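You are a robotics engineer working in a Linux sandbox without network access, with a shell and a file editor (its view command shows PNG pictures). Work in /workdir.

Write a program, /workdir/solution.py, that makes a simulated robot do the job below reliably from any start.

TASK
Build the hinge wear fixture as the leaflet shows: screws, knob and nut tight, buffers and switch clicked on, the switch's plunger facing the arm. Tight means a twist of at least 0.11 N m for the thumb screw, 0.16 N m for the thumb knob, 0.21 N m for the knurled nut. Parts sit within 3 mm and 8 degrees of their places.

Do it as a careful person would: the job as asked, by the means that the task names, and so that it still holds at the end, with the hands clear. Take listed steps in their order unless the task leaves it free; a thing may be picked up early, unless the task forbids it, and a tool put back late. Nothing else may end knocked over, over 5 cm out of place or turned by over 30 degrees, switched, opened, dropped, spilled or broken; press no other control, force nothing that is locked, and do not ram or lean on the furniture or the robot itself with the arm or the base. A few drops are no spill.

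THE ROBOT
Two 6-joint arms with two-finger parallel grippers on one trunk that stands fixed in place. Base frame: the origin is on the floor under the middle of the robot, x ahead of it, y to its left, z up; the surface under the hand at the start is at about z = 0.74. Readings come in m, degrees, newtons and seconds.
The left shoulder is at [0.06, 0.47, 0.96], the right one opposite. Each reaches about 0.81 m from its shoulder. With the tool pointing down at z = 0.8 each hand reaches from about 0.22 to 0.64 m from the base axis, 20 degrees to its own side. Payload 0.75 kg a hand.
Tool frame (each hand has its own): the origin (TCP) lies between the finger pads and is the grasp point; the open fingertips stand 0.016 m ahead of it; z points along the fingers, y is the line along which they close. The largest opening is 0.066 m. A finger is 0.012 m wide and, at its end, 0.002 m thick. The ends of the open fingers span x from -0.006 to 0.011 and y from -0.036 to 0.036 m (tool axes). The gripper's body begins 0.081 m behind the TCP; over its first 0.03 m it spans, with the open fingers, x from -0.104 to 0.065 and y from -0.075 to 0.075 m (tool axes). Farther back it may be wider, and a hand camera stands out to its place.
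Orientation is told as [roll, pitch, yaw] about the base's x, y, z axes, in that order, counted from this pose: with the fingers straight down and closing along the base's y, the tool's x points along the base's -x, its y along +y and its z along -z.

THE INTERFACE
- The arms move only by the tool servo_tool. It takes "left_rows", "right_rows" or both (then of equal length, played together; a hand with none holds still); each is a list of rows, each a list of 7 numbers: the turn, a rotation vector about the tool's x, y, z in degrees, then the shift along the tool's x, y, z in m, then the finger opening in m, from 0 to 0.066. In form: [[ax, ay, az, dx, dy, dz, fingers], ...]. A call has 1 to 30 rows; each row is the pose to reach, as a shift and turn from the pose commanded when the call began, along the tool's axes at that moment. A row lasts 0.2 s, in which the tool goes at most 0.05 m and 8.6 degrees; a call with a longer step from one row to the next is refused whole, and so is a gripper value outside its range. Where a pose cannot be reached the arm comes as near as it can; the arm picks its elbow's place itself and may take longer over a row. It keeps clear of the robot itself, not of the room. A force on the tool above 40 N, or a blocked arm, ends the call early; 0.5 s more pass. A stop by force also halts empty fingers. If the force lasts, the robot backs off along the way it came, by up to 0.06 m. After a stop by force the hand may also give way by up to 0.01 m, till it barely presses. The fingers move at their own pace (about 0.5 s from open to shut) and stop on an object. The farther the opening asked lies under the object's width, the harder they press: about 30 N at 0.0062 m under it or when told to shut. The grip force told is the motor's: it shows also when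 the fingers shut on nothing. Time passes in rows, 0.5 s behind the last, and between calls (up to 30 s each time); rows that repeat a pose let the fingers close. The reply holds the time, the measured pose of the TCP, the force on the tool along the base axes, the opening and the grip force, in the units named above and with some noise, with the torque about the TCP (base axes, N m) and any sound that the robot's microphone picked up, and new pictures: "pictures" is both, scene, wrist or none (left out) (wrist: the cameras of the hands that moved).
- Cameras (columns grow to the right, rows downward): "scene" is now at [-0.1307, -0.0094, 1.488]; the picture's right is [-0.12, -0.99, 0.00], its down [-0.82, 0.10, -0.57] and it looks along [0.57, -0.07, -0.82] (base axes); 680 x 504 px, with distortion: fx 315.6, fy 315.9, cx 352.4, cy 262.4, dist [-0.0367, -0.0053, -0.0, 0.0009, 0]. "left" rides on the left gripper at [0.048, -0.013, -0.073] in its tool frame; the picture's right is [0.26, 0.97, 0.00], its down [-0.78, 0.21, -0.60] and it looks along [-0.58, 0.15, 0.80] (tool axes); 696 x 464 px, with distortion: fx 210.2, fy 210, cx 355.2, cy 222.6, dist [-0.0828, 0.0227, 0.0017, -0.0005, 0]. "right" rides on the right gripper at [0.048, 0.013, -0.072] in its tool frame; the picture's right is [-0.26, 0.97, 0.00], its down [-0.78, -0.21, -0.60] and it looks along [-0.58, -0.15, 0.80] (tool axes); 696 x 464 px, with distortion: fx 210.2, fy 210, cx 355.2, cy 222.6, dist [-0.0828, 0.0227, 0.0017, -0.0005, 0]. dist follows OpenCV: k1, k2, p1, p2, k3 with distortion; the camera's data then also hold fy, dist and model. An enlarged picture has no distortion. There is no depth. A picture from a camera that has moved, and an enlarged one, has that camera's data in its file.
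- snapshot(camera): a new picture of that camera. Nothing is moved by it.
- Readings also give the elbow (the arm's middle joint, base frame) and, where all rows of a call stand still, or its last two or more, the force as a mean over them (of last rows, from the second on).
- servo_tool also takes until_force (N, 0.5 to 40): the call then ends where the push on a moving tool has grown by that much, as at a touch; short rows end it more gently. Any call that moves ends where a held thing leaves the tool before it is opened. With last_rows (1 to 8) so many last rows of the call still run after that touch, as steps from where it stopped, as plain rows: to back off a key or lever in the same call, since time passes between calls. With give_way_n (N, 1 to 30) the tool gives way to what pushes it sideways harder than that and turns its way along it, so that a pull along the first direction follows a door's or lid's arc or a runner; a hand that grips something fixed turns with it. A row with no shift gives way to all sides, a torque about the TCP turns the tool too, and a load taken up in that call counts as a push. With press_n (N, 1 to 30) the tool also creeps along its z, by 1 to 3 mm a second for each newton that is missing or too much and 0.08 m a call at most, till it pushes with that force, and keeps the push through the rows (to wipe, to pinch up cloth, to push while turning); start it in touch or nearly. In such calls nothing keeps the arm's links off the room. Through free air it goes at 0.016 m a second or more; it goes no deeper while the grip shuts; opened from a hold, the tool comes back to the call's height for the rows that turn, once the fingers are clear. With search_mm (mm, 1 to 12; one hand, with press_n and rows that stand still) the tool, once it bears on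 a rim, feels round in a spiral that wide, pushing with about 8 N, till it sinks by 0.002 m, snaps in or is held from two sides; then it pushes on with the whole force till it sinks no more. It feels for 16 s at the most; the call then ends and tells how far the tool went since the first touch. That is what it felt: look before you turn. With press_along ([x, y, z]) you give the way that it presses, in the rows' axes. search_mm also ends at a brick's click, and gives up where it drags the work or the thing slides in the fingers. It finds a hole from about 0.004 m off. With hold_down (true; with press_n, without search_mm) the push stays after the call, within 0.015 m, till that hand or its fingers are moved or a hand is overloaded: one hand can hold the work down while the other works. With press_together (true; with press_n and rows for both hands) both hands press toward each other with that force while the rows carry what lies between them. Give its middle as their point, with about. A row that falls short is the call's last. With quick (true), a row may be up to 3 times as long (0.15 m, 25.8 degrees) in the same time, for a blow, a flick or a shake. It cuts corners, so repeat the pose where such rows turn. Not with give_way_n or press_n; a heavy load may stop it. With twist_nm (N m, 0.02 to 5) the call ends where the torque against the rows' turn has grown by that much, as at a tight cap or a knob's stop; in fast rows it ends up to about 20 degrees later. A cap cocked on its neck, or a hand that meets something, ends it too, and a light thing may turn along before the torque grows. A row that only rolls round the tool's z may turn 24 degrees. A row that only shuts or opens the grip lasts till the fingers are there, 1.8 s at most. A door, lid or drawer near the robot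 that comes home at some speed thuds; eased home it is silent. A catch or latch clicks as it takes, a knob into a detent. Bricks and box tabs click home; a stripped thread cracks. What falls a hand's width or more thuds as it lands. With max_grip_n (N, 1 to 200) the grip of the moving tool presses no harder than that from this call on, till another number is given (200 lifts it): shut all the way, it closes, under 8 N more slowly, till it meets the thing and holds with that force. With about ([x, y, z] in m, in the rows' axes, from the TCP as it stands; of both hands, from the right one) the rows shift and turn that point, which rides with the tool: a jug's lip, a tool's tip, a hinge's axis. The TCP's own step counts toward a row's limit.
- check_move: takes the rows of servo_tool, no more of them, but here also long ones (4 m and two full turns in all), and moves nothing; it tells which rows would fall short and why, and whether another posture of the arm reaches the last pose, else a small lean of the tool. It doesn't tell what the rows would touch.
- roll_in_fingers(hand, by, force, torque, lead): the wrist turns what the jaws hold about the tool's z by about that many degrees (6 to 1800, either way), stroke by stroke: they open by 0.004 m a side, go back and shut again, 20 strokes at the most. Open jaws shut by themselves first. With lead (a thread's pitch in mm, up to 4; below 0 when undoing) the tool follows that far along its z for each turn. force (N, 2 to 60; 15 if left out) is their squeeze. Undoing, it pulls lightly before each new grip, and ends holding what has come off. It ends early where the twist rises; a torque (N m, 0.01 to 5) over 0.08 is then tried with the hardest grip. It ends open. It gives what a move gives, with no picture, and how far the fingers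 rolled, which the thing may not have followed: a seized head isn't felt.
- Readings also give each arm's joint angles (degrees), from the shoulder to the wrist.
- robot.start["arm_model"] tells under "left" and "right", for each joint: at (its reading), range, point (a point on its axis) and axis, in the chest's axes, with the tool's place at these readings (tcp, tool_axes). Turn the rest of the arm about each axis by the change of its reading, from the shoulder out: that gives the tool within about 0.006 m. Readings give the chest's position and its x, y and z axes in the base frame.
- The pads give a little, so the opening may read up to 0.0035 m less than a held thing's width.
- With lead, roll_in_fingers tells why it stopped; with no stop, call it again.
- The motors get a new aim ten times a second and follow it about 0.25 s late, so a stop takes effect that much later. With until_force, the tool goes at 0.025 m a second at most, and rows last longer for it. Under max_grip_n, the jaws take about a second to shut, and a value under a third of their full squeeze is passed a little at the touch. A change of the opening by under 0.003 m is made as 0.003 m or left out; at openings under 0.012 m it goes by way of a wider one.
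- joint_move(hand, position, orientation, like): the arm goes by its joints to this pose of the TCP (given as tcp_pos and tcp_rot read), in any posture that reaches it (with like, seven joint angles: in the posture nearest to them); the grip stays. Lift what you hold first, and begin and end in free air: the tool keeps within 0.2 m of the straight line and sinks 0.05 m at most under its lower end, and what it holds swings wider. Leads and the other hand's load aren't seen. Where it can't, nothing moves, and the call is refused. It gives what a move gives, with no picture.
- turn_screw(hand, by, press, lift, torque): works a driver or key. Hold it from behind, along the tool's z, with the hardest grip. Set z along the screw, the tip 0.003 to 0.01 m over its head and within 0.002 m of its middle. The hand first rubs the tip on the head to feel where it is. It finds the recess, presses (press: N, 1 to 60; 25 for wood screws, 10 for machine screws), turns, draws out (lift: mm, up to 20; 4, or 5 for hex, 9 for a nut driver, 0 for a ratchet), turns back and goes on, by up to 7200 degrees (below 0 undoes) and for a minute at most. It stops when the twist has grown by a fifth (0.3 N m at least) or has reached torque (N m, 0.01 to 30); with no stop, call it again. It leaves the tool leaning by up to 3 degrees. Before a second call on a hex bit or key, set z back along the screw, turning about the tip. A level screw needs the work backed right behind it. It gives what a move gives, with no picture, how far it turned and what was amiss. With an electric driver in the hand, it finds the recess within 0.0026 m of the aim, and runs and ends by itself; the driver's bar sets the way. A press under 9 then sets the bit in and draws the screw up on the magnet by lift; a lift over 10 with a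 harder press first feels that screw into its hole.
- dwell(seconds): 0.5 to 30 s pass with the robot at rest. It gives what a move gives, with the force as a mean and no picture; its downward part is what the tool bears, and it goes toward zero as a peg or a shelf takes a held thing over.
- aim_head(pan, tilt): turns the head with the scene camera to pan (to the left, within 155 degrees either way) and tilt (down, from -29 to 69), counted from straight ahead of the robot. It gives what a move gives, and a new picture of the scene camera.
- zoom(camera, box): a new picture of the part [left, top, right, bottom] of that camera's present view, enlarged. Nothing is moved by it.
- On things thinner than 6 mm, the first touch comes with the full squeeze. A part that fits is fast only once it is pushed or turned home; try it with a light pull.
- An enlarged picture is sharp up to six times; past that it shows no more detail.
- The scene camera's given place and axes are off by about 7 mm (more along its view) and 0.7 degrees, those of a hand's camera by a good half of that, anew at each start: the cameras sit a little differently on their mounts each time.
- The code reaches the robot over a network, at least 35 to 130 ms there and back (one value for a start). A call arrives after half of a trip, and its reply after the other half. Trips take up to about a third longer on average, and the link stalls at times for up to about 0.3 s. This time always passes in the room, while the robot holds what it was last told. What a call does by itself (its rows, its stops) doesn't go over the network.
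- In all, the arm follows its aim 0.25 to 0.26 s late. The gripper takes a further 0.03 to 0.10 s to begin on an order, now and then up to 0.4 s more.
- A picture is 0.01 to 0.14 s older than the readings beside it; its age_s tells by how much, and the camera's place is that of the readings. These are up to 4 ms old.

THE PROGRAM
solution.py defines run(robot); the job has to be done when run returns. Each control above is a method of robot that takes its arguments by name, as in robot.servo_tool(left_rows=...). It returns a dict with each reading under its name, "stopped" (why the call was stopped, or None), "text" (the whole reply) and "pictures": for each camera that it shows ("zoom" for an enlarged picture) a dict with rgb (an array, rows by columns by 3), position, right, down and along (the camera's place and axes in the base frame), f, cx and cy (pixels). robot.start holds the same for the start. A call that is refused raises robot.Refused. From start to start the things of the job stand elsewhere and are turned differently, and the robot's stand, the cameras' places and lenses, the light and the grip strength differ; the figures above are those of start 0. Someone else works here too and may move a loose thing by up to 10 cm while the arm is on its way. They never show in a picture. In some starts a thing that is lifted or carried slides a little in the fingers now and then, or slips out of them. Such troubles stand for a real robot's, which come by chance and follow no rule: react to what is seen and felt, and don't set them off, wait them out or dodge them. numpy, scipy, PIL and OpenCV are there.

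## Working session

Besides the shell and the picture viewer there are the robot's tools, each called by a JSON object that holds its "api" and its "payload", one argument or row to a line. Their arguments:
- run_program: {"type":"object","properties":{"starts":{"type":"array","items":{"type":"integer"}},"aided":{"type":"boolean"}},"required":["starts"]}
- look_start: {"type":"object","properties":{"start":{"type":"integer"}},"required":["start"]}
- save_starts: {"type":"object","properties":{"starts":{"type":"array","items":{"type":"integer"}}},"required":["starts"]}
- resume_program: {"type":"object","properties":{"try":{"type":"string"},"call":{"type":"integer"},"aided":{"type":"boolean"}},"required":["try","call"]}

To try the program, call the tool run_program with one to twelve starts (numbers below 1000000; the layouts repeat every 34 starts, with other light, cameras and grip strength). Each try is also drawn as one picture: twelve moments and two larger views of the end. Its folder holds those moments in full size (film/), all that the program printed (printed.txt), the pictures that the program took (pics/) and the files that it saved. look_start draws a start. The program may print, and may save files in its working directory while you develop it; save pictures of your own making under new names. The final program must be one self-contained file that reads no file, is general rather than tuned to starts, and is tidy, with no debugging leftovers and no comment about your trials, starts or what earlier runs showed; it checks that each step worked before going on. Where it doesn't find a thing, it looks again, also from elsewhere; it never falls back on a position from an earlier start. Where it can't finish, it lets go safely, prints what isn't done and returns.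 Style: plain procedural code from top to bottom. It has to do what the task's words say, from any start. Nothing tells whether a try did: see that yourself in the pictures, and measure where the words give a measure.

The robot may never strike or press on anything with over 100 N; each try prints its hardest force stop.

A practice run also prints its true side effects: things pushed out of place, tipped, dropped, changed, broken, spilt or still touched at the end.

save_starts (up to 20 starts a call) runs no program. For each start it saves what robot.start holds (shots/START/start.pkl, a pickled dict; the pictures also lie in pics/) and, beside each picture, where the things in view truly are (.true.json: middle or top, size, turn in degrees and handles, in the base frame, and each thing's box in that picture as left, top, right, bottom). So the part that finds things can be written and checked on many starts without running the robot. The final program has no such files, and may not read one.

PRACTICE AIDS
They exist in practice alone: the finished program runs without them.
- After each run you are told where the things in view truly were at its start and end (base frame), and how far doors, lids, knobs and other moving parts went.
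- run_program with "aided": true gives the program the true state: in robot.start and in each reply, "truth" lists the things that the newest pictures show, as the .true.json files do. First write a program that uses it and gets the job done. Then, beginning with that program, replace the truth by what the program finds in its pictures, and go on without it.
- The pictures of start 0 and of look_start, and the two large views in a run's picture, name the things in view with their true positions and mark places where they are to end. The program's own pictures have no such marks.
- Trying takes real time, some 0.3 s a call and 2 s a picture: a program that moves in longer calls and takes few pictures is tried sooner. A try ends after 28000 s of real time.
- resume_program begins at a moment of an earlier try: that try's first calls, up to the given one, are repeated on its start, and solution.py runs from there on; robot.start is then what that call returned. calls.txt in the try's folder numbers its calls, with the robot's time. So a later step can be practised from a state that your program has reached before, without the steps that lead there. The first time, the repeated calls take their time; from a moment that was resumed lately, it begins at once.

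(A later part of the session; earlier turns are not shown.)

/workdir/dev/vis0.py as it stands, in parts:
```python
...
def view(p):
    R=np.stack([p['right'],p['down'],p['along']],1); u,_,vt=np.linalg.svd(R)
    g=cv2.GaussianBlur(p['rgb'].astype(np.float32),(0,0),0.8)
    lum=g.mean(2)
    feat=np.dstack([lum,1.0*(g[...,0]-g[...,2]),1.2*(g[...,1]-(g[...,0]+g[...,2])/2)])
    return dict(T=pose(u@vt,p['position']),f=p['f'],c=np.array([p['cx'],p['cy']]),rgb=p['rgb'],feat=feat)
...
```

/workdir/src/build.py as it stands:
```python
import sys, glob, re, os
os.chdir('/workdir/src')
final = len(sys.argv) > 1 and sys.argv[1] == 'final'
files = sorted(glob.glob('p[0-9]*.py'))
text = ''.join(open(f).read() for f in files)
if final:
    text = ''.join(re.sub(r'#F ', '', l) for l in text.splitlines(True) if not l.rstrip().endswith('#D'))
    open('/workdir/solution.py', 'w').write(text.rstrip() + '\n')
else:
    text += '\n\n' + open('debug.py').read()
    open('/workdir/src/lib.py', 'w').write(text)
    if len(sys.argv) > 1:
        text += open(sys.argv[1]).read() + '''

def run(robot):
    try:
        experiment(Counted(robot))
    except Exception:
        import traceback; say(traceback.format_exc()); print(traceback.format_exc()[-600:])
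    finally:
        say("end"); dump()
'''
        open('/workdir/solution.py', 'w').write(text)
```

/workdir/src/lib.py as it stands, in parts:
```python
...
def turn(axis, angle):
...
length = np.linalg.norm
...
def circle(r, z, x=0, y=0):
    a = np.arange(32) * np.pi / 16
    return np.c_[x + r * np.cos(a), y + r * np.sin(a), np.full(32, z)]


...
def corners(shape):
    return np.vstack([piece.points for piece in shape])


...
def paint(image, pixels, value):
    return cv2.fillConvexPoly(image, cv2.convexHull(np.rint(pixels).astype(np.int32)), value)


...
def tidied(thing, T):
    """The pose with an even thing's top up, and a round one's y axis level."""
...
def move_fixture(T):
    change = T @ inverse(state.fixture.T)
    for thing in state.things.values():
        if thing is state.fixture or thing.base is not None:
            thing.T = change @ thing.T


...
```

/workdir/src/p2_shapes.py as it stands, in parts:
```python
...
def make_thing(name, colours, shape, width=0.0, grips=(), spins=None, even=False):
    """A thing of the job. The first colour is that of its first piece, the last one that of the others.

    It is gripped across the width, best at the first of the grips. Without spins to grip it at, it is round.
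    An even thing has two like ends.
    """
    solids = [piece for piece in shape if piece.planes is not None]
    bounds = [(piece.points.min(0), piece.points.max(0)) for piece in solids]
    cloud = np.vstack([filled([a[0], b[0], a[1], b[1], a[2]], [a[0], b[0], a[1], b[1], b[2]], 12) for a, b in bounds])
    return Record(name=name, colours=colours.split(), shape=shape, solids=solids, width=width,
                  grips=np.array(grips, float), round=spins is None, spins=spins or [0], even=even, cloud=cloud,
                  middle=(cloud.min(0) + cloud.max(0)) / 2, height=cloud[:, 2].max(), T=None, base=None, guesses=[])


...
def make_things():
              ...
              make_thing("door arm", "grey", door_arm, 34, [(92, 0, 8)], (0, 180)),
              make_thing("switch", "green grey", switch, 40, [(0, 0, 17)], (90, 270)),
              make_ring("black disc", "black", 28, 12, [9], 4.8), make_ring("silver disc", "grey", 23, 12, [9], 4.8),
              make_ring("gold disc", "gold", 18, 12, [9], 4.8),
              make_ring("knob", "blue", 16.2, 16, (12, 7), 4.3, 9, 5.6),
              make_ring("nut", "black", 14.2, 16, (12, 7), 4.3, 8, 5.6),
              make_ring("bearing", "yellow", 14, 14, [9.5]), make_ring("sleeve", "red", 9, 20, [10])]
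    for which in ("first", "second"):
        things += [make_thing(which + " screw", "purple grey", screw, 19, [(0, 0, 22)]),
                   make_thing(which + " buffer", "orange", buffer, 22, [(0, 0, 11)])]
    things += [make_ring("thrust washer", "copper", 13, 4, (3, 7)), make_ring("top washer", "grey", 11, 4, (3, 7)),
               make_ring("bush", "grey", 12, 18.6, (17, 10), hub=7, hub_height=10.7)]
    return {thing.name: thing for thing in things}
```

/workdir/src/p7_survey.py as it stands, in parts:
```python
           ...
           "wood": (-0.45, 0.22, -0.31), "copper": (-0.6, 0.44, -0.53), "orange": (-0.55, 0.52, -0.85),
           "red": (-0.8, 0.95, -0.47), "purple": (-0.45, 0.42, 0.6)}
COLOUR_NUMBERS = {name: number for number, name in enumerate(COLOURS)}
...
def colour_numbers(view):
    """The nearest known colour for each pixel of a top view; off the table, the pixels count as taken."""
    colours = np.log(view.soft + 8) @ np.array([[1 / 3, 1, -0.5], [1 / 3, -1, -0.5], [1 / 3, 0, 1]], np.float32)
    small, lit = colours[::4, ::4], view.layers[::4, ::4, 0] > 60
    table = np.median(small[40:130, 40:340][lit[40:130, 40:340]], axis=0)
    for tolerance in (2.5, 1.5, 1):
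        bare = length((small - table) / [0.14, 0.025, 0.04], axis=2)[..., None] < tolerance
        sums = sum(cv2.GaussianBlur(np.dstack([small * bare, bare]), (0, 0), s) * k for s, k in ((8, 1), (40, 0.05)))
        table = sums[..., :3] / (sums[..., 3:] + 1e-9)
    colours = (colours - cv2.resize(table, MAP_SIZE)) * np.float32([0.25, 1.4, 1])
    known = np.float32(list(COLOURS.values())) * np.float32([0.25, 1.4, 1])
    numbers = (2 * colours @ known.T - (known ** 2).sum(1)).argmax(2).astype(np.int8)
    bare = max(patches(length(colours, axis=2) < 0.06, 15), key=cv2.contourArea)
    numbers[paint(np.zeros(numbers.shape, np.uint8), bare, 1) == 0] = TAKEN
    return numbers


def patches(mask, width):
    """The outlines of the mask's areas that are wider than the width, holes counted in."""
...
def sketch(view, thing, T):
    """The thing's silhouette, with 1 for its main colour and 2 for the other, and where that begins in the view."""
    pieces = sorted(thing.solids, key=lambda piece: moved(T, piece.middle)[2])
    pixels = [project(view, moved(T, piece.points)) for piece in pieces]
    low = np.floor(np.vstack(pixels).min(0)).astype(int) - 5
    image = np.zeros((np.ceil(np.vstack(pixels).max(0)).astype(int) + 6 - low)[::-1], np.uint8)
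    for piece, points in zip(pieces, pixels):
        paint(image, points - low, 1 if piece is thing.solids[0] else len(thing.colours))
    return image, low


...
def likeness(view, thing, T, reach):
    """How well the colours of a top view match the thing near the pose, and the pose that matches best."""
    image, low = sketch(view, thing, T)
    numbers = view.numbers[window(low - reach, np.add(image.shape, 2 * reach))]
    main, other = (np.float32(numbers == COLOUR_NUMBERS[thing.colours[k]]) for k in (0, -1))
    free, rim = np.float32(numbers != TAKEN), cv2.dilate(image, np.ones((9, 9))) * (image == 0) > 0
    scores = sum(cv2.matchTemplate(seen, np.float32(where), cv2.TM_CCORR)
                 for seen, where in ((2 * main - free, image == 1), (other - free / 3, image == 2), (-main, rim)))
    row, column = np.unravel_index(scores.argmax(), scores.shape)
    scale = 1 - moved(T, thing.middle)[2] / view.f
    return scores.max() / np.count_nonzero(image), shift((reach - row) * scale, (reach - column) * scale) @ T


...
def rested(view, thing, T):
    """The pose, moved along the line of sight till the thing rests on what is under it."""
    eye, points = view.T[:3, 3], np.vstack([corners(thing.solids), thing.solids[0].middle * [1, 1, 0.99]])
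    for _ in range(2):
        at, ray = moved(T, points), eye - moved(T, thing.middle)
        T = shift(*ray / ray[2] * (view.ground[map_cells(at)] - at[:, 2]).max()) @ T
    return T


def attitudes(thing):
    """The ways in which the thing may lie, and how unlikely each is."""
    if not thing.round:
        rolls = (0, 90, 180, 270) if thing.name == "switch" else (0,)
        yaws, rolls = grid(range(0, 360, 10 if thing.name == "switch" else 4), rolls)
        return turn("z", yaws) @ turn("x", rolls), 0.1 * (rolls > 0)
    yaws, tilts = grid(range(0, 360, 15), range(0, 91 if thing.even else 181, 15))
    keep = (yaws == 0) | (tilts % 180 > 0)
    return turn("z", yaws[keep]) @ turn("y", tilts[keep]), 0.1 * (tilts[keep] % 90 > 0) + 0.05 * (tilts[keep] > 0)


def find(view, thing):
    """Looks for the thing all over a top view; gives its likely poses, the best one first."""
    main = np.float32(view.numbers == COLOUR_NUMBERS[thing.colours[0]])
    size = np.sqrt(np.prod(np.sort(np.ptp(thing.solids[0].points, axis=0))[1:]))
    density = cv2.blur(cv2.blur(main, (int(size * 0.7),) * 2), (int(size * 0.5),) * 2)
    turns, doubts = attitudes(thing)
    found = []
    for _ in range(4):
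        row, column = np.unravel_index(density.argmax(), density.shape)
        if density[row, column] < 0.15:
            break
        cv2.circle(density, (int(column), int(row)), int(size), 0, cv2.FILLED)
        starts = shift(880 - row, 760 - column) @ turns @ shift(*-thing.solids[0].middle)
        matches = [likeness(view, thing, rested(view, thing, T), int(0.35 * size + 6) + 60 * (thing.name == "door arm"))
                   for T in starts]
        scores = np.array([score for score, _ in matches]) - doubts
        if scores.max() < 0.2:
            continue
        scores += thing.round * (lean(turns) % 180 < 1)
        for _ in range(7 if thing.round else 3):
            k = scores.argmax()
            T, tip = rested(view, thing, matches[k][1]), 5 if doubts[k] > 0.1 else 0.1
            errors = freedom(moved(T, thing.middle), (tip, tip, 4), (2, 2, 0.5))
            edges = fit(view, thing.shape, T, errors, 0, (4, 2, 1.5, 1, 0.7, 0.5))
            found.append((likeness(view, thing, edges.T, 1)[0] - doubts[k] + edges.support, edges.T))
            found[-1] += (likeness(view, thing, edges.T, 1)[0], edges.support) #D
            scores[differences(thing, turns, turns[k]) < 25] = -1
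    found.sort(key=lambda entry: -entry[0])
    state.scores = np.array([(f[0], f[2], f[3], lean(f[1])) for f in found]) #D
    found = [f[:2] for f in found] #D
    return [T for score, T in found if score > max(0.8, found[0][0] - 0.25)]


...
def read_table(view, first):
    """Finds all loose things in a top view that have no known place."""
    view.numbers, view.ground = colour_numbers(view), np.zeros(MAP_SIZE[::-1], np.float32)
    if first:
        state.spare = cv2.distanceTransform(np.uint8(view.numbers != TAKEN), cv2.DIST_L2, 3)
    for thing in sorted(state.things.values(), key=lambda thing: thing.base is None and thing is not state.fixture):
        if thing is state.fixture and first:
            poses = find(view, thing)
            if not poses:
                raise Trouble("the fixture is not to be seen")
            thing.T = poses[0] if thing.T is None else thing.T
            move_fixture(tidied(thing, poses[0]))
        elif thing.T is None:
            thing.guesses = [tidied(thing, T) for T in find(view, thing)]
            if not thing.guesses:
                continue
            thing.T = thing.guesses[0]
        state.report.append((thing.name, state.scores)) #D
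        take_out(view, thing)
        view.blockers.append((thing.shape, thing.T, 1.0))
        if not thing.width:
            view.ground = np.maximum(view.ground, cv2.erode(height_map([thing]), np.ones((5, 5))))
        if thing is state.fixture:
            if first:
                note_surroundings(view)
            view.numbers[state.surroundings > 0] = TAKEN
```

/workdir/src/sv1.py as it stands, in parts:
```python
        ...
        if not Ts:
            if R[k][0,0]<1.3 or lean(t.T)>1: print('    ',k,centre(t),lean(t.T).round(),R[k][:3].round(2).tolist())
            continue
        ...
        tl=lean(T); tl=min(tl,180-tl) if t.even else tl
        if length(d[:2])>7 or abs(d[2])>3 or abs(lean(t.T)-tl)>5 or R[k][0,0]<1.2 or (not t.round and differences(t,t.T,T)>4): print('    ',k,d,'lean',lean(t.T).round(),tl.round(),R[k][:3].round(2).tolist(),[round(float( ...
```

View /tmp/m.png

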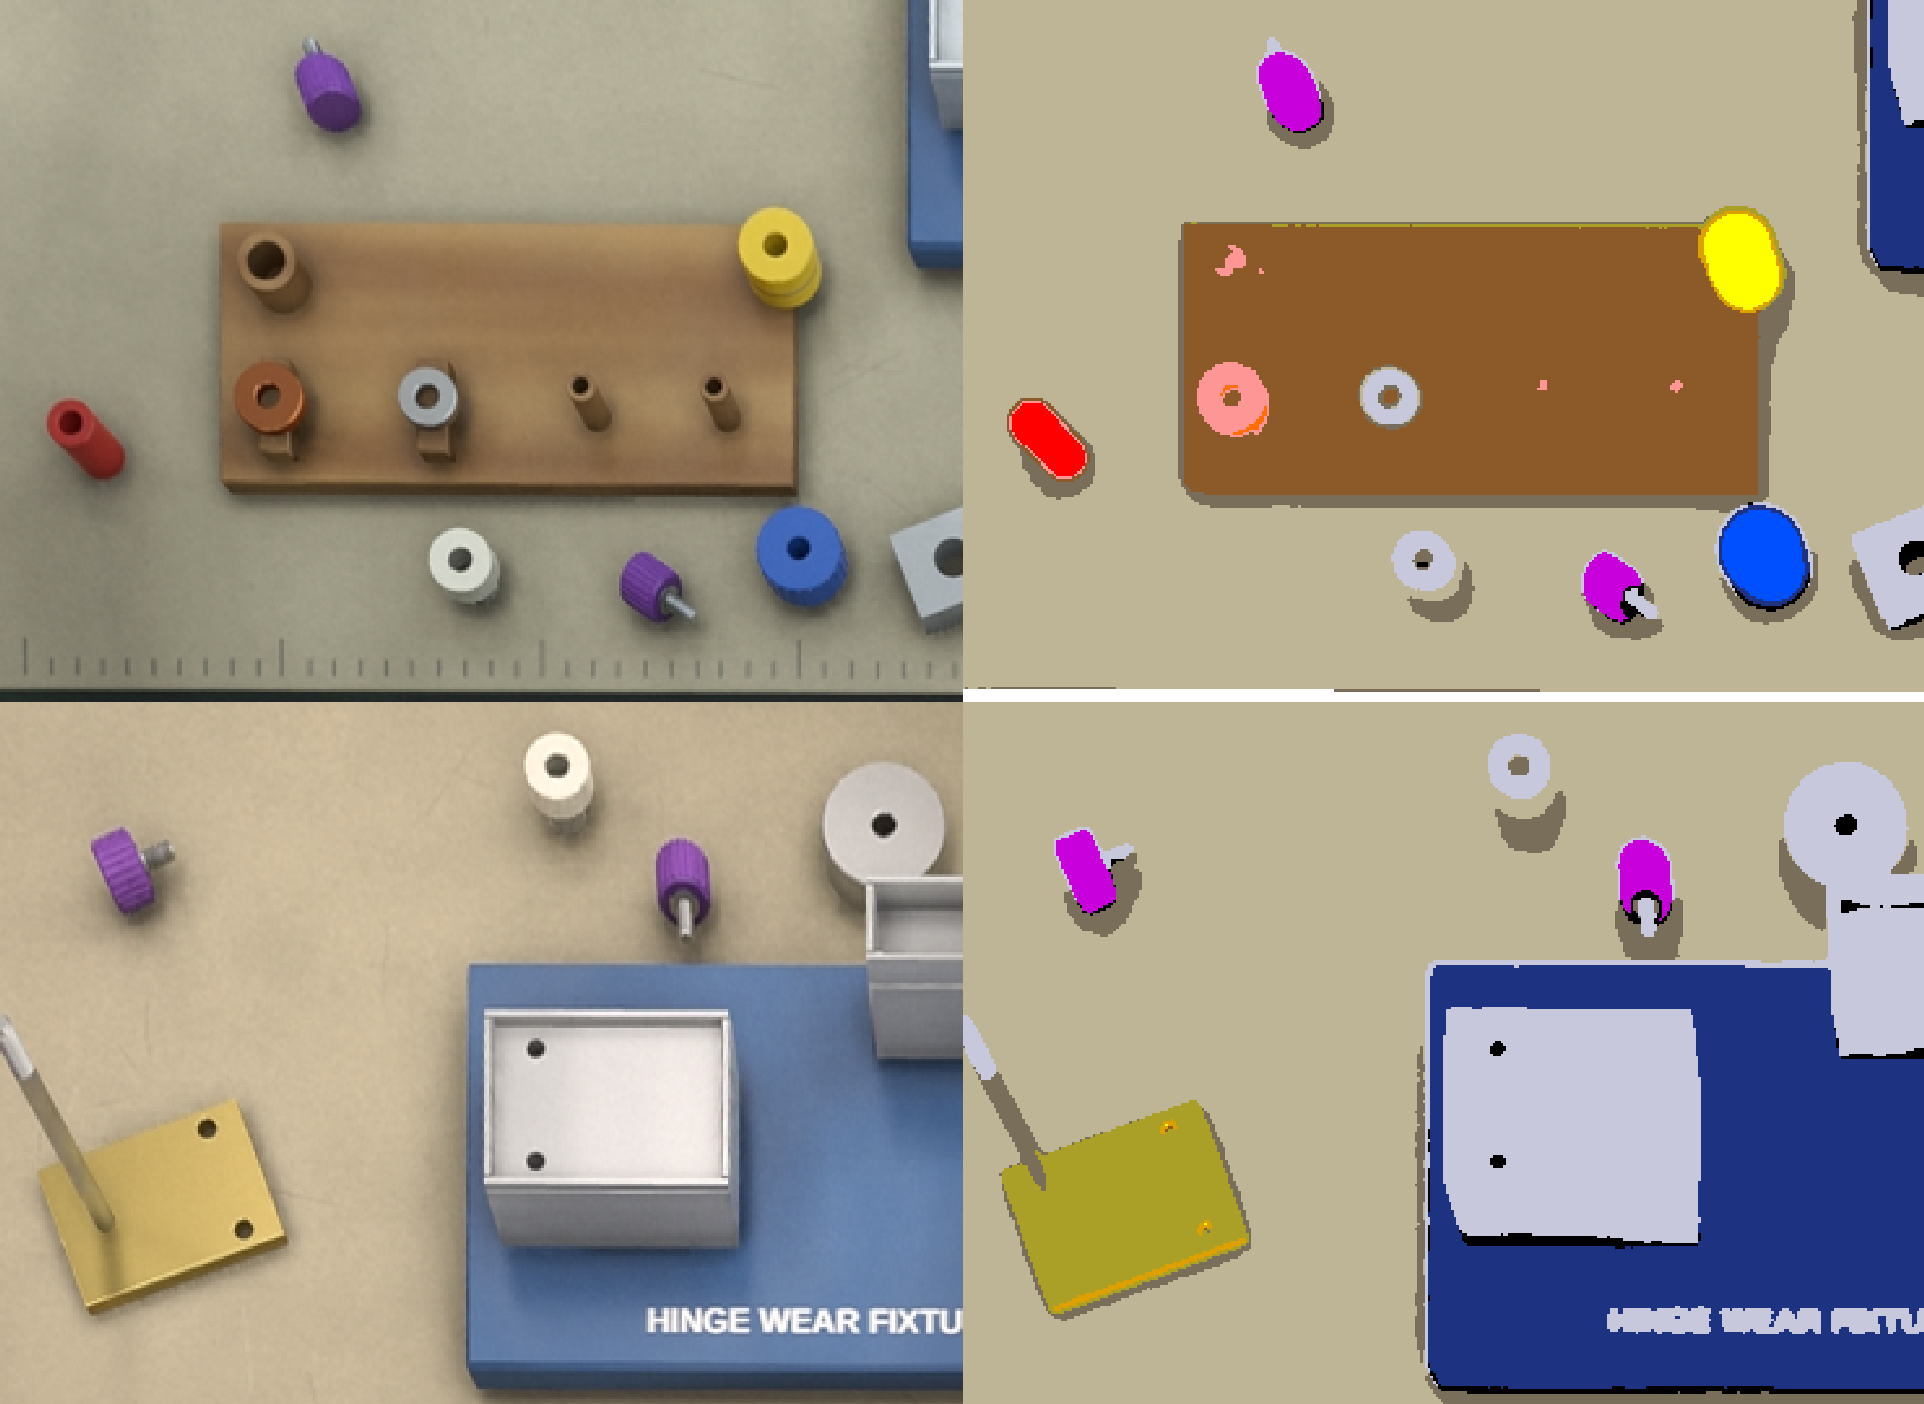

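```bash
cd /workdir/src; python - <<'E'
s=open('p7_survey.py').read()
s=s.replace('''"purple": (-0.45, 0.42, 0.6)}''','''"purple": (-0.45, 0.42, 0.6), "white": (0.28, -0.02, 0.06)}''')
s=s.replace('''    bare = max(patches(''','''    numbers[numbers == COLOUR_NUMBERS["white"]] = COLOUR_NUMBERS["grey"]
    bare = max(patches(''')
s=s.replace('''        paint(image, points - low, 1 if piece is thing.solids[0] else len(thing.colours))
''','''        grown = (points[:, None] + circle(0.5, 0)[::4, :2]).reshape(-1, 2)
        paint(image, grown - low, 1 if piece is thing.solids[0] else len(thing.colours))
''')
old=s[s.index('    keep = (yaws == 0)'):s.index('def find(')]
s=s.replace(old,'''    yaws, tilts = (angles[((yaws == 0) | (tilts % 180 > 0)) & (thing.stands | (tilts > 40))] for angles in (yaws, tilts))
    return turn("z", yaws) @ turn("y", tilts), 0.11 * (tilts % 90 > 0) + 0.05 * (tilts != 90 * (not thing.stands))


''')
s=s.replace('''            found.append((likeness(view, thing, edges.T, 1)[0] - doubts[k] + edges.support, edges.T))
''','''            on_saddle = "washer" in thing.name and T[2, 3] > 15 and doubts[k] == 0
            found.append((likeness(view, thing, edges.T, 1)[0] + edges.support - doubts[k] + on_saddle / 2, edges.T))
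''')
open('p7_survey.py','w').write(s)
s=open('p2_shapes.py').read()
s=s.replace("spins=spins or [0], even=even, cloud=cloud,\n                  middle=(cloud.min(0) + cloud.max(0)) / 2, height=cloud[:, 2].max(), T=None, base=None, guesses=[])",
"spins=spins or [0], even=even,\n                  stands=\"screw\" not in name, cloud=cloud, middle=(cloud.min(0) + cloud.max(0)) / 2,\n                  height=cloud[:, 2].max(), T=None, base=None, guesses=[])")
s=s.replace('make_thing(which + " screw", "purple grey"','make_thing(which + " screw", "purple grey"')
open('p2_shapes.py','w').write(s)
E
python build.py; export OMP_NUM_THREADS=1; python sv1.py 0 1 2 3 4 5 > /tmp/a.txt & python sv1.py 7 8 12 13 17 18 > /tmp/b.txt; wait; cat /tmp/a.txt /tmp/b.txt
```

```text
0 time 22 offset [13.63  5.26 -0.48] missing ['bush']
     fixture [ 2.49  0.   -3.2 ] lean 0.0 0.0 [[1.63, 0.75, 0.89, 0.17], [0.65, 0.31, 0.34, 0.05], [0.32, 0.19, 0.13, 0.0]] []
     rack [409.97 312.26  11.76] 0.0 [[1.29, 0.72, 0.57, 0.19], [1.13, 0.72, 0.41, 0.15], [0.47, 0.35, 0.12, 0.02]]
     silver disc [-10.88  15.37  18.17] lean 73.0 0.0 [[0.91, 0.65, 0.42, 72.86], [0.86, 0.72, 0.3, 21.36], [0.83, 0.62, 0.37, 20.31]] [73, 21, 20, 76]
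     first screw [-5.75  1.33  1.5 ] lean 90.0 90.0 [[1.1, 0.52, 0.58, 90.0], [1.03, 0.57, 0.46, 90.0], [1.03, 0.26, 0.77, 90.0]] [90, 90, 90, 90, 90, 90, 43, 90, 90, 90]
     first buffer [ 373.87 -222.79   10.77] 0.0 [[1.26, 0.34, 0.91, 0.0], [1.21, 0.29, 0.92, 0.0], [1.07, 0.33, 0.79, 180.0]]
     second screw [ 0.21 -2.51  1.36] lean 90.0 90.0 [[1.02, 0.37, 0.66, 90.0], [0.84, 0.39, 0.62, 62.1], [0.82, 0.31, 0.52, 90.0]] [90, 62, 90]
     second buffer [ 346.82 -164.64   10.74] 0.0 [[1.21, 0.29, 0.92, 0.0], [1.04, 0.29, 0.8, 180.0], [1.02, 0.42, 0.65, 90.0]]
     top washer [-49.51  -7.47 -15.78] lean 0.0 0.0 [[1.44, 0.71, 0.74, 0.0], [1.42, 0.67, 0.91, 59.83], [1.39, 0.66, 0.88, 68.34]] [0, 60, 68, 41, 21]
1 time 28 offset [-7.62  1.42 -0.35] missing []
     rack [431.3  412.7   12.55] 0.0 [[1.21, 0.74, 0.47, 0.08], [1.14, 0.74, 0.4, 0.08], [0.5, 0.39, 0.11, 0.01]]
     gold disc [ 3.13  2.35 -0.08] lean 0.0 0.0 [[1.2, 0.22, 0.98, 0.01], [0.72, 0.45, 0.43, 57.62], [0.63, 0.33, 0.46, 22.51]] [0]
     first screw [-6.44 -5.01  1.39] lean 90.0 90.0 [[1.26, 0.35, 0.91, 90.0], [1.05, 0.35, 0.7, 90.0], [1.0, 0.74, 0.42, 49.97]] [90, 90]
     second screw [-3.01 -4.84  1.34] lean 90.0 90.0 [[1.05, 0.35, 0.7, 90.0], [1.0, 0.74, 0.42, 49.97], [0.99, 0.58, 0.41, 90.0]] [90, 50, 90, 90, 90, 90]
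     second buffer [ 489.41 -239.77   10.72] 0.0 [[1.28, 0.41, 0.88, 0.0], [1.14, 0.4, 0.79, 180.0], [1.12, 0.39, 0.79, 180.0]]
     bush [-8.09 -4.65 -0.12] lean 0.0 0.0 [[1.23, 0.34, 0.89, 0.01], [0.75, 0.52, 0.39, 121.58], [0.72, 0.45, 0.43, 33.06]] [0]
2 time 27 offset [13.52 -5.22 -0.3 ] missing ['bush']
     first buffer [ 410.59 -406.53   11.15] 0.0 [[1.29, 0.45, 0.84, 0.0], [1.29, 0.44, 0.84, 0.0], [1.27, 0.43, 0.84, 0.0]]
     second buffer [ 463.57 -315.18   10.79] 0.0 [[1.29, 0.44, 0.84, 0.0], [1.18, 0.45, 0.78, 180.0], [1.16, 0.44, 0.78, 180.0]]
3 time 24 offset [11.1  17.81 -0.  ] missing ['gold disc']
     fixture [ 0.5  -7.28 -0.59] lean 0.0 0.0 [[1.33, 0.76, 0.56, 0.13], [0.58, 0.32, 0.25, 0.03], [0.22, 0.15, 0.07, 0.01]] []
     bracket [8.54 3.74 0.11] lean 0.0 0.0 [[1.36, 0.63, 0.72, 0.06], [0.96, 0.57, 0.39, 0.02], [0.78, 0.4, 0.38, 0.03]] [0]
     door arm [-0.38 -7.42 -0.05] lean 0.0 0.0 [[1.31, 0.78, 0.52, 0.01], [1.3, 0.78, 0.52, 0.01], [1.12, 0.72, 0.39, 0.01]] [0, 0, 0, 0]
     switch [-0.75 -7.35  0.  ] lean 0.0 0.0 [[1.38, 0.49, 0.89, 0.0], [1.35, 0.48, 0.87, 0.0], [1.15, 0.36, 0.79, 0.0]] [0, 0, 0, 0, 180]
     black disc [-4.28 -8.85 -0.37] lean 0.0 0.0 [[1.73, 0.75, 0.98, 0.01], [1.54, 0.72, 0.98, 1.81], [1.1, 0.65, 0.6, 7.93]] [0, 0]
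     silver disc [-13.47  -2.04  16.61] lean 64.0 0.0 [[0.86, 0.71, 0.31, 64.0], [0.81, 0.65, 0.32, 17.91], [0.81, 0.71, 0.26, 20.0]] [64, 18, 20]
     nut [-2.08 -7.96 -0.29] lean 0.0 0.0 [[1.47, 0.51, 0.96, 0.0], [1.17, 0.54, 0.67, 180.0], [0.99, 0.58, 0.46, 90.0]] [0]
     second buffer [ 342.76 -179.36   10.81] 0.0 [[1.26, 0.46, 0.81, 0.0], [1.22, 0.47, 0.8, 180.0], [1.01, 0.67, 0.5, 155.41]]
4 time 26 offset [-3.75 -8.52 -0.44] missing ['bush']
     fixture [ 2.78  0.34 -4.48] lean 0.0 0.0 [[1.51, 0.73, 0.79, 0.46], [0.5, 0.24, 0.26, 0.01], [0.2, 0.1, 0.1, 0.01]] []
     bracket [-7.68 -3.19  0.34] lean 0.0 0.0 [[1.29, 0.53, 0.76, 0.04], [0.85, 0.44, 0.41, 0.03], [0.78, 0.36, 0.41, 0.01]] [0]
     knob [-5.01 -5.02 -0.11] lean 0.0 0.0 [[1.42, 0.47, 0.94, 0.02], [1.19, 0.5, 0.74, 179.98], [1.03, 0.53, 0.66, 83.95]] [0, 180]
     bearing [-9.32 -9.86 -0.15] lean 0.0 0.0 [[1.2, 0.44, 0.76, 0.01], [0.89, 0.58, 0.35, 90.0], [0.88, 0.61, 0.32, 90.0]] [0]
     sleeve [-5.68 -9.14 -0.07] lean 0.0 0.0 [[1.34, 0.34, 1.0, 0.0], [1.34, 0.34, 1.0, 0.0], [1.11, 0.53, 0.74, 25.24]] [0, 0, 25, 25]
     second screw [-5.71 -7.52  1.45] lean 90.0 90.0 [[1.05, 0.37, 0.68, 90.0], [0.84, 0.36, 0.48, 90.0], [0.7, 0.38, 0.48, 45.23]] [90, 90]
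     second buffer [ 598.43 -218.19   10.7 ] 0.0 [[1.29, 0.35, 0.93, 0.0], [1.29, 0.35, 0.93, 0.0], [1.09, 0.34, 0.8, 180.0]]
     thrust washer [-4.07 -7.55  0.17] lean 0.0 0.0 [[2.02, 0.65, 0.87, 0.01], [1.29, 0.6, 0.74, 90.0], [1.27, 0.6, 0.72, 90.0]] [0]
     top washer [-3.66 -6.37  0.22] lean 0.0 0.0 [[1.65, 0.27, 0.88, 0.0], [1.41, 0.65, 0.92, 35.19], [1.38, 0.65, 0.89, 50.33]] [0, 35]
5 time 24 offset [-7.03  0.04 -0.22] missing ['bush']
     fixture [ 2.29  0.   -3.29] lean 0.0 0.0 [[1.31, 0.71, 0.61, 0.4], [0.56, 0.27, 0.29, 0.06], [0.26, 0.16, 0.1, 0.01]] []
     switch [-6.44  7.61  0.14] lean 0.0 0.0 [[1.07, 0.43, 0.63, 0.0], [0.83, 0.43, 0.5, 180.0], [0.81, 0.41, 0.5, 90.0]] [0, 180]
     silver disc [-22.5   18.78  16.94] lean 67.0 0.0 [[0.87, 0.64, 0.4, 66.9], [0.86, 0.66, 0.36, 21.14], [0.76, 0.47, 0.44, 75.65]] [67, 21]
     gold disc [-8.22  4.13 -0.33] lean 0.0 0.0 [[1.03, 0.26, 0.78, 0.02], [0.77, 0.45, 0.48, 22.92], [0.72, 0.53, 0.35, 59.31]] [0]
     nut [-7.43  2.15  0.02] lean 0.0 0.0 [[1.11, 0.35, 0.76, 0.01], [1.03, 0.37, 0.71, 179.99], [0.91, 0.5, 0.46, 90.0]] [0, 180, 90, 90, 90]
     first screw [2.34 0.7  1.12] lean 90.0 90.0 [[1.01, 0.38, 0.64, 90.0], [1.0, 0.26, 0.74, 90.0], [0.98, 0.68, 0.46, 43.96]] [90, 90, 44, 90, 90, 90]
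     first buffer [ 320.35 -300.72   10.75] 0.0 [[1.22, 0.33, 0.89, 0.0], [1.19, 0.29, 0.91, 0.0], [1.06, 0.32, 0.79, 180.0]]
     second screw [-0.19 -5.09  1.29] lean 90.0 90.0 [[1.0, 0.26, 0.74, 90.0], [0.98, 0.68, 0.46, 43.96], [0.85, 0.5, 0.34, 90.0]] [90, 44, 90, 90, 90]
     second buffer [ 540.14 -278.68   10.67] 0.0 [[1.19, 0.29, 0.91, 0.0], [0.99, 0.45, 0.7, 137.86], [0.93, 0.3, 0.68, 90.0]]
     thrust washer [ 7.13 -4.14 -0.06] lean 0.0 0.0 [[2.12, 0.69, 0.93, 0.0], [1.3, 0.69, 0.66, 90.0], [1.25, 0.68, 0.62, 90.0]] [0]
7 time 28 offset [-0.66 16.67 -0.21] missing ['bush']
     silver disc [-6.79  2.1  17.04] lean 72.0 0.0 [[0.92, 0.64, 0.44, 72.04], [0.76, 0.71, 0.22, 19.96], [0.71, 0.4, 0.37, 90.0]] [72]
     nut [ 5.91 -3.97 -0.14] lean 0.0 0.0 [[1.55, 0.59, 0.96, 0.0], [1.26, 0.62, 0.69, 180.0], [1.06, 0.65, 0.45, 90.0]] [0]
8 time 29 offset [ 2.59 15.19 -0.23] missing ['bearing']
     silver disc [-14.61   1.15  17.93] lean 78.0 0.0 [[0.92, 0.64, 0.45, 78.22], [0.86, 0.47, 0.44, 90.0], [0.86, 0.48, 0.42, 90.0]] [78, 90, 90, 90]
     first buffer [ 422.27 -144.14   10.79] 0.0 [[1.29, 0.41, 0.89, 0.0], [1.29, 0.35, 0.93, 0.0], [1.29, 0.35, 0.93, 0.0]]
     second buffer [ 652.91 -175.36   10.73] 0.0 [[1.29, 0.35, 0.93, 0.0], [1.29, 0.35, 0.93, 0.0], [1.08, 0.33, 0.8, 180.0]]
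     bush [ 0.   -1.13 -0.33] lean 0.0 0.0 [[1.1, 0.22, 0.88, 0.0], [0.77, 0.27, 0.55, 180.0], [0.67, 0.28, 0.44, 90.0]] [0]
12 time 25 offset [-14.71  -3.38  -0.39] missing ['bush']
     fixture [ 4.13  0.6  -4.34] lean 0.0 0.0 [[1.59, 0.73, 0.86, 0.38], [0.66, 0.27, 0.39, 0.29], [0.18, 0.08, 0.09, 0.04]] []
     rack [376.64 353.17  12.82] 0.0 [[1.28, 0.73, 0.55, 0.12], [1.26, 0.73, 0.52, 0.13], [0.51, 0.22, 0.29, 0.1]]
     switch [6.13 4.31 0.34] lean 0.0 0.0 [[1.25, 0.42, 0.83, 0.01], [1.24, 0.44, 0.8, 0.01], [1.06, 0.28, 0.78, 0.01]] [0, 0, 0, 0]
     silver disc [-8.25  7.2  18.07] lean 77.0 0.0 [[0.86, 0.61, 0.4, 77.17], [0.82, 0.46, 0.41, 90.0], [0.78, 0.46, 0.37, 90.0]] [77, 90]
     knob [-4.94 -5.99 -0.12] lean 0.0 0.0 [[1.48, 0.55, 0.94, 0.02], [1.19, 0.55, 0.7, 179.99], [1.03, 0.59, 0.61, 82.6]] [0]
     first screw [-3.11 -5.2   1.39] lean 90.0 90.0 [[1.01, 0.28, 0.73, 90.0], [1.0, 0.45, 0.55, 90.0], [0.91, 0.48, 0.59, 47.62]] [90, 90, 48, 90, 90]
     first buffer [ 365.37 -417.45   10.72] 0.0 [[1.27, 0.39, 0.88, 0.0], [1.27, 0.39, 0.88, 0.0], [1.26, 0.35, 0.91, 0.0]]
     second screw [ 0.49 -4.    1.35] lean 90.0 90.0 [[0.87, 0.35, 0.52, 90.0], [0.72, 0.41, 0.47, 45.9], [0.71, 0.33, 0.54, 56.83]] [90]
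     second buffer [ 425.98 -262.46   10.76] 0.0 [[1.26, 0.35, 0.91, 0.0], [1.1, 0.33, 0.82, 90.0], [1.08, 0.35, 0.79, 180.0]]
13 time 27 offset [-12.09   8.28  -0.18] missing ['bush']
     fixture [ 1.57  1.69 -3.88] lean 0.0 0.0 [[1.35, 0.71, 0.64, 0.44], [0.51, 0.26, 0.25, 0.04], [0.2, 0.13, 0.07, 0.02]] []
     bracket [-1.35 -0.67  0.06] lean 0.0 0.0 [[1.2, 0.57, 0.63, 0.02], [0.8, 0.51, 0.29, 0.03], [0.52, 0.35, 0.17, 0.0]] [0]
     switch [-0.84  4.17  0.07] lean 0.0 0.0 [[1.13, 0.41, 0.72, 0.01], [1.09, 0.41, 0.78, 179.99], [0.72, 0.33, 0.39, 0.0]] [0, 180]
     silver disc [-17.85  15.98  16.92] lean 64.0 0.0 [[0.87, 0.67, 0.36, 63.91], [0.8, 0.7, 0.26, 20.12], [0.71, 0.48, 0.39, 76.2]] [64]
     gold disc [-8.43  6.64 -0.4 ] lean 0.0 0.0 [[1.12, 0.28, 0.85, 0.03], [0.73, 0.45, 0.44, 58.41], [0.69, 0.47, 0.39, 22.84]] [0]
     knob [ 1.06 -2.61  1.86] lean 30.0 30.0 [[1.17, 0.42, 0.91, 30.12], [0.99, 0.53, 0.62, 133.86], [0.81, 0.47, 0.5, 59.58]] [30, 134]
     nut [-6.75  9.91 -0.26] lean 0.0 0.0 [[1.18, 0.46, 0.73, 0.01], [1.05, 0.48, 0.62, 179.99], [0.91, 0.63, 0.44, 66.08]] [0, 180]
     first screw [ 0.   -1.68  1.11] lean 90.0 90.0 [[0.97, 0.41, 0.55, 90.0], [0.87, 0.32, 0.54, 90.0], [0.82, 0.12, 0.7, 90.0]] [90, 90, 90]
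     first buffer [ 416.48 -294.6    10.72] 0.0 [[1.21, 0.33, 0.88, 0.0], [1.16, 0.32, 0.83, 0.0], [1.14, 0.32, 0.82, 0.0]]
     second screw [ 4.01 -0.89  1.16] lean 90.0 90.0 [[0.87, 0.32, 0.54, 90.0], [0.82, 0.12, 0.7, 90.0], [0.79, 0.24, 0.54, 90.0]] [90, 90]
     second buffer [ 482.65 -431.52   10.74] 0.0 [[1.16, 0.32, 0.83, 0.0], [1.03, 0.32, 0.76, 180.0], [1.03, 0.33, 0.7, 0.0]]
17 time 28 offset [11.85 -9.83 -0.22] missing ['bush']
     sleeve [-1.18  2.74  1.27] lean 90.0 90.0 [[1.17, 0.43, 0.79, 90.0], [1.11, 0.43, 0.74, 90.0], [1.09, 0.41, 0.74, 90.0]] [90, 90, 90, 90, 30, 29, 53]
     first screw [5.33 5.03 0.98] lean 90.0 90.0 [[1.4, 0.48, 0.92, 90.0], [1.39, 0.47, 0.92, 90.0], [1.11, 0.43, 0.68, 90.0]] [90, 90]
     second screw [3.9  1.43 2.22] lean 46.0 90.0 [[0.84, 0.32, 0.68, 46.5], [0.79, 0.26, 0.54, 90.0], [0.76, 0.26, 0.5, 90.0]] [46]
     second buffer [ 549.73 -378.74   10.77] 0.0 [[1.3, 0.43, 0.87, 0.0], [1.29, 0.43, 0.87, 0.0], [1.17, 0.42, 0.8, 180.0]]
18 time 26 offset [ 6.16  3.04 -0.42] missing ['bush']
     silver disc [-14.78   5.29  17.29] lean 72.0 0.0 [[0.91, 0.6, 0.47, 71.93], [0.77, 0.66, 0.27, 21.71], [0.7, 0.55, 0.31, 19.32]] [72]
     gold disc [-5.07  1.65  0.  ] lean 0.0 0.0 [[1.18, 0.22, 0.96, 0.02], [0.68, 0.34, 0.5, 23.6], [0.66, 0.36, 0.46, 21.49]] [0]
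     second screw [ 1.01 -2.94  0.41] lean 90.0 90.0 [[1.11, 0.28, 0.83, 90.0], [0.86, 0.33, 0.53, 90.0], [0.78, 0.28, 0.5, 90.0]] [90]
     top washer [ 122.95 -374.92    4.38] lean 41.0 0.0 [[1.46, 0.62, 1.0, 41.14], [1.31, 0.62, 0.85, 41.29], [1.19, 0.68, 0.68, 77.37]] [41, 41]
```

```bash
cd /workdir/src; python - <<'E'
s=open('p7_survey.py').read()
s=s.replace('''        grown = (points[:, None] + circle(0.5, 0)[::4, :2]).reshape(-1, 2)
        paint(image, grown - low,''','''        paint(image, points - low,''')
old=s[s.index('    free, rim = np.float32'):s.index('    row, column = np.unravel_index(scores')]
s=s.replace(old,'''    bare, kernel = np.float32(numbers == COLOUR_NUMBERS["table"]), np.ones((3, 3))
    core = cv2.erode(np.uint8(image == 1), kernel)
    rim = (cv2.dilate(image, kernel, iterations=4) > 0) & (cv2.dilate(image, kernel) == 0)
    scores = sum(cv2.matchTemplate(seen, np.float32(where), cv2.TM_CCORR)
                 for seen, where in ((main - bare / 2, core), (other - bare / 2, image == 2), (-main, rim)))
''').replace("scores.max() / np.count_nonzero(image)","scores.max() / (core.sum() + np.sum(image == 2))")
s=s.replace("errors, 0, (4, 2, 1.5, 1, 0.7, 0.5))","errors, 10, (3, 2, 1.5, 1, 0.7, 0.5))").replace("(tip, tip, 4), (2, 2, 0.5))","(tip, tip, 4), (4, 4, 0.5))")
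s=s.replace("if density[row, column] < 0.15:","if density[row, column] < 0.15 or any(entry[0] > 1.6 for entry in found):")
s=s.replace('''    eye, points = view.T[:3, 3], np.vstack([corners(thing.solids), thing.solids[0].middle * [1, 1, 0.99]])
''','''    eye, points = view.T[:3, 3], np.vstack([corners(thing.solids), thing.middle * [1, 1, 0]])
''')
s=s.replace("+ on_saddle / 2, edges.T))","+ on_saddle / 2,\n                          rested(view, thing, tidied(thing, edges.T))))")
s=s.replace("thing.guesses = [tidied(thing, T) for T in find(view, thing)]","thing.guesses = find(view, thing)").replace("move_fixture(tidied(thing, poses[0]))","move_fixture(poses[0])")
s=s.replace("max(0.8, found[0][0] - 0.25)","max(0.9, found[0][0] - 0.25)")
open('p7_survey.py','w').write(s)
s=open('sv1.py').read()
s=s.replace("R[k][0,0]<1.3 ","R[k][0,0]<1.2 ").replace("length(d[:2])>7","length(d[:2])>12").replace("[:3].round(2)","[:2].round(2)")
open('sv1.py','w').write(s)
E
python build.py; export OMP_NUM_THREADS=1; python sv1.py 0 1 2 3 4 5 > /tmp/a.txt & python sv1.py 7 8 12 13 17 18 > /tmp/b.txt; wait; cat /tmp/a.txt /tmp/b.txt
```

```text
0 time 17 offset [13.51  3.38  0.  ] missing []
1 time 14 offset [-8.86  1.22  0.  ] missing []
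2 time 17 offset [13.35 -4.57  0.  ] missing []
3 time 20 offset [10.84 16.62  0.  ] missing []
4 time 20 offset [ -6.47 -10.13   0.  ] missing []
5 time 22 offset [-7.71 -0.45  0.  ] missing []
     silver disc [-10.07  13.16  -0.  ] lean 0.0 0.0 [[1.26, 0.75, 0.52, 0.0], [1.1, 0.89, 0.38, 66.32]] [0, 66, 21, 90]
7 time 17 offset [ 0.7  16.69  0.  ] missing []
8 time 17 offset [ 2.2  13.66  0.  ] missing []
12 time 19 offset [-13.48  -3.98  -0.  ] missing []
     thrust washer [ 1.93 -0.59 -8.  ] lean 0.0 0.0 [[1.87, 0.87, 1.0, 0.0], [1.42, 0.85, 0.61, 89.99]] [0]
     top washer [ 2.71 -0.39 -8.  ] lean 0.0 0.0 [[1.73, 0.73, 1.0, 0.0], [1.46, 0.8, 0.71, 90.0]] [0]
13 time 25 offset [-13.4    8.85   0.  ] missing []
     knob [-5.8  -8.14  4.7 ] lean 0.0 30.0 [[1.19, 0.63, 0.56, 0.0], [1.17, 0.84, 0.49, 139.02]] [0, 139, 40, 151, 116, 180, 22]
17 time 20 offset [12.66 -7.83  0.  ] missing []
18 time 17 offset [5.21 2.7  0.  ] missing []
```

```bash
cd /workdir/src; python - <<'E'
from PIL import Image
import numpy as np, cv2
c=lambda n,x,y: cv2.resize(np.array(Image.open(f'/tmp/sv{n}.png'))[y:y+240,x:x+320],None,fx=2,fy=2,interpolation=cv2.INTER_CUBIC)
top=np.hstack([cv2.resize(np.array(Image.open(f'/tmp/sv{n}.png')),(960,467),interpolation=cv2.INTER_AREA) for n in (1,5)])
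Image.fromarray(np.vstack([top,np.hstack([c(12,230,370),c(13,340,290),c(17,240,380)]),np.hstack([c(18,90,370),c(7,130,400),c(5,1080,280)])])).save('/tmp/m.png')
E
```

```text
(no output)
```

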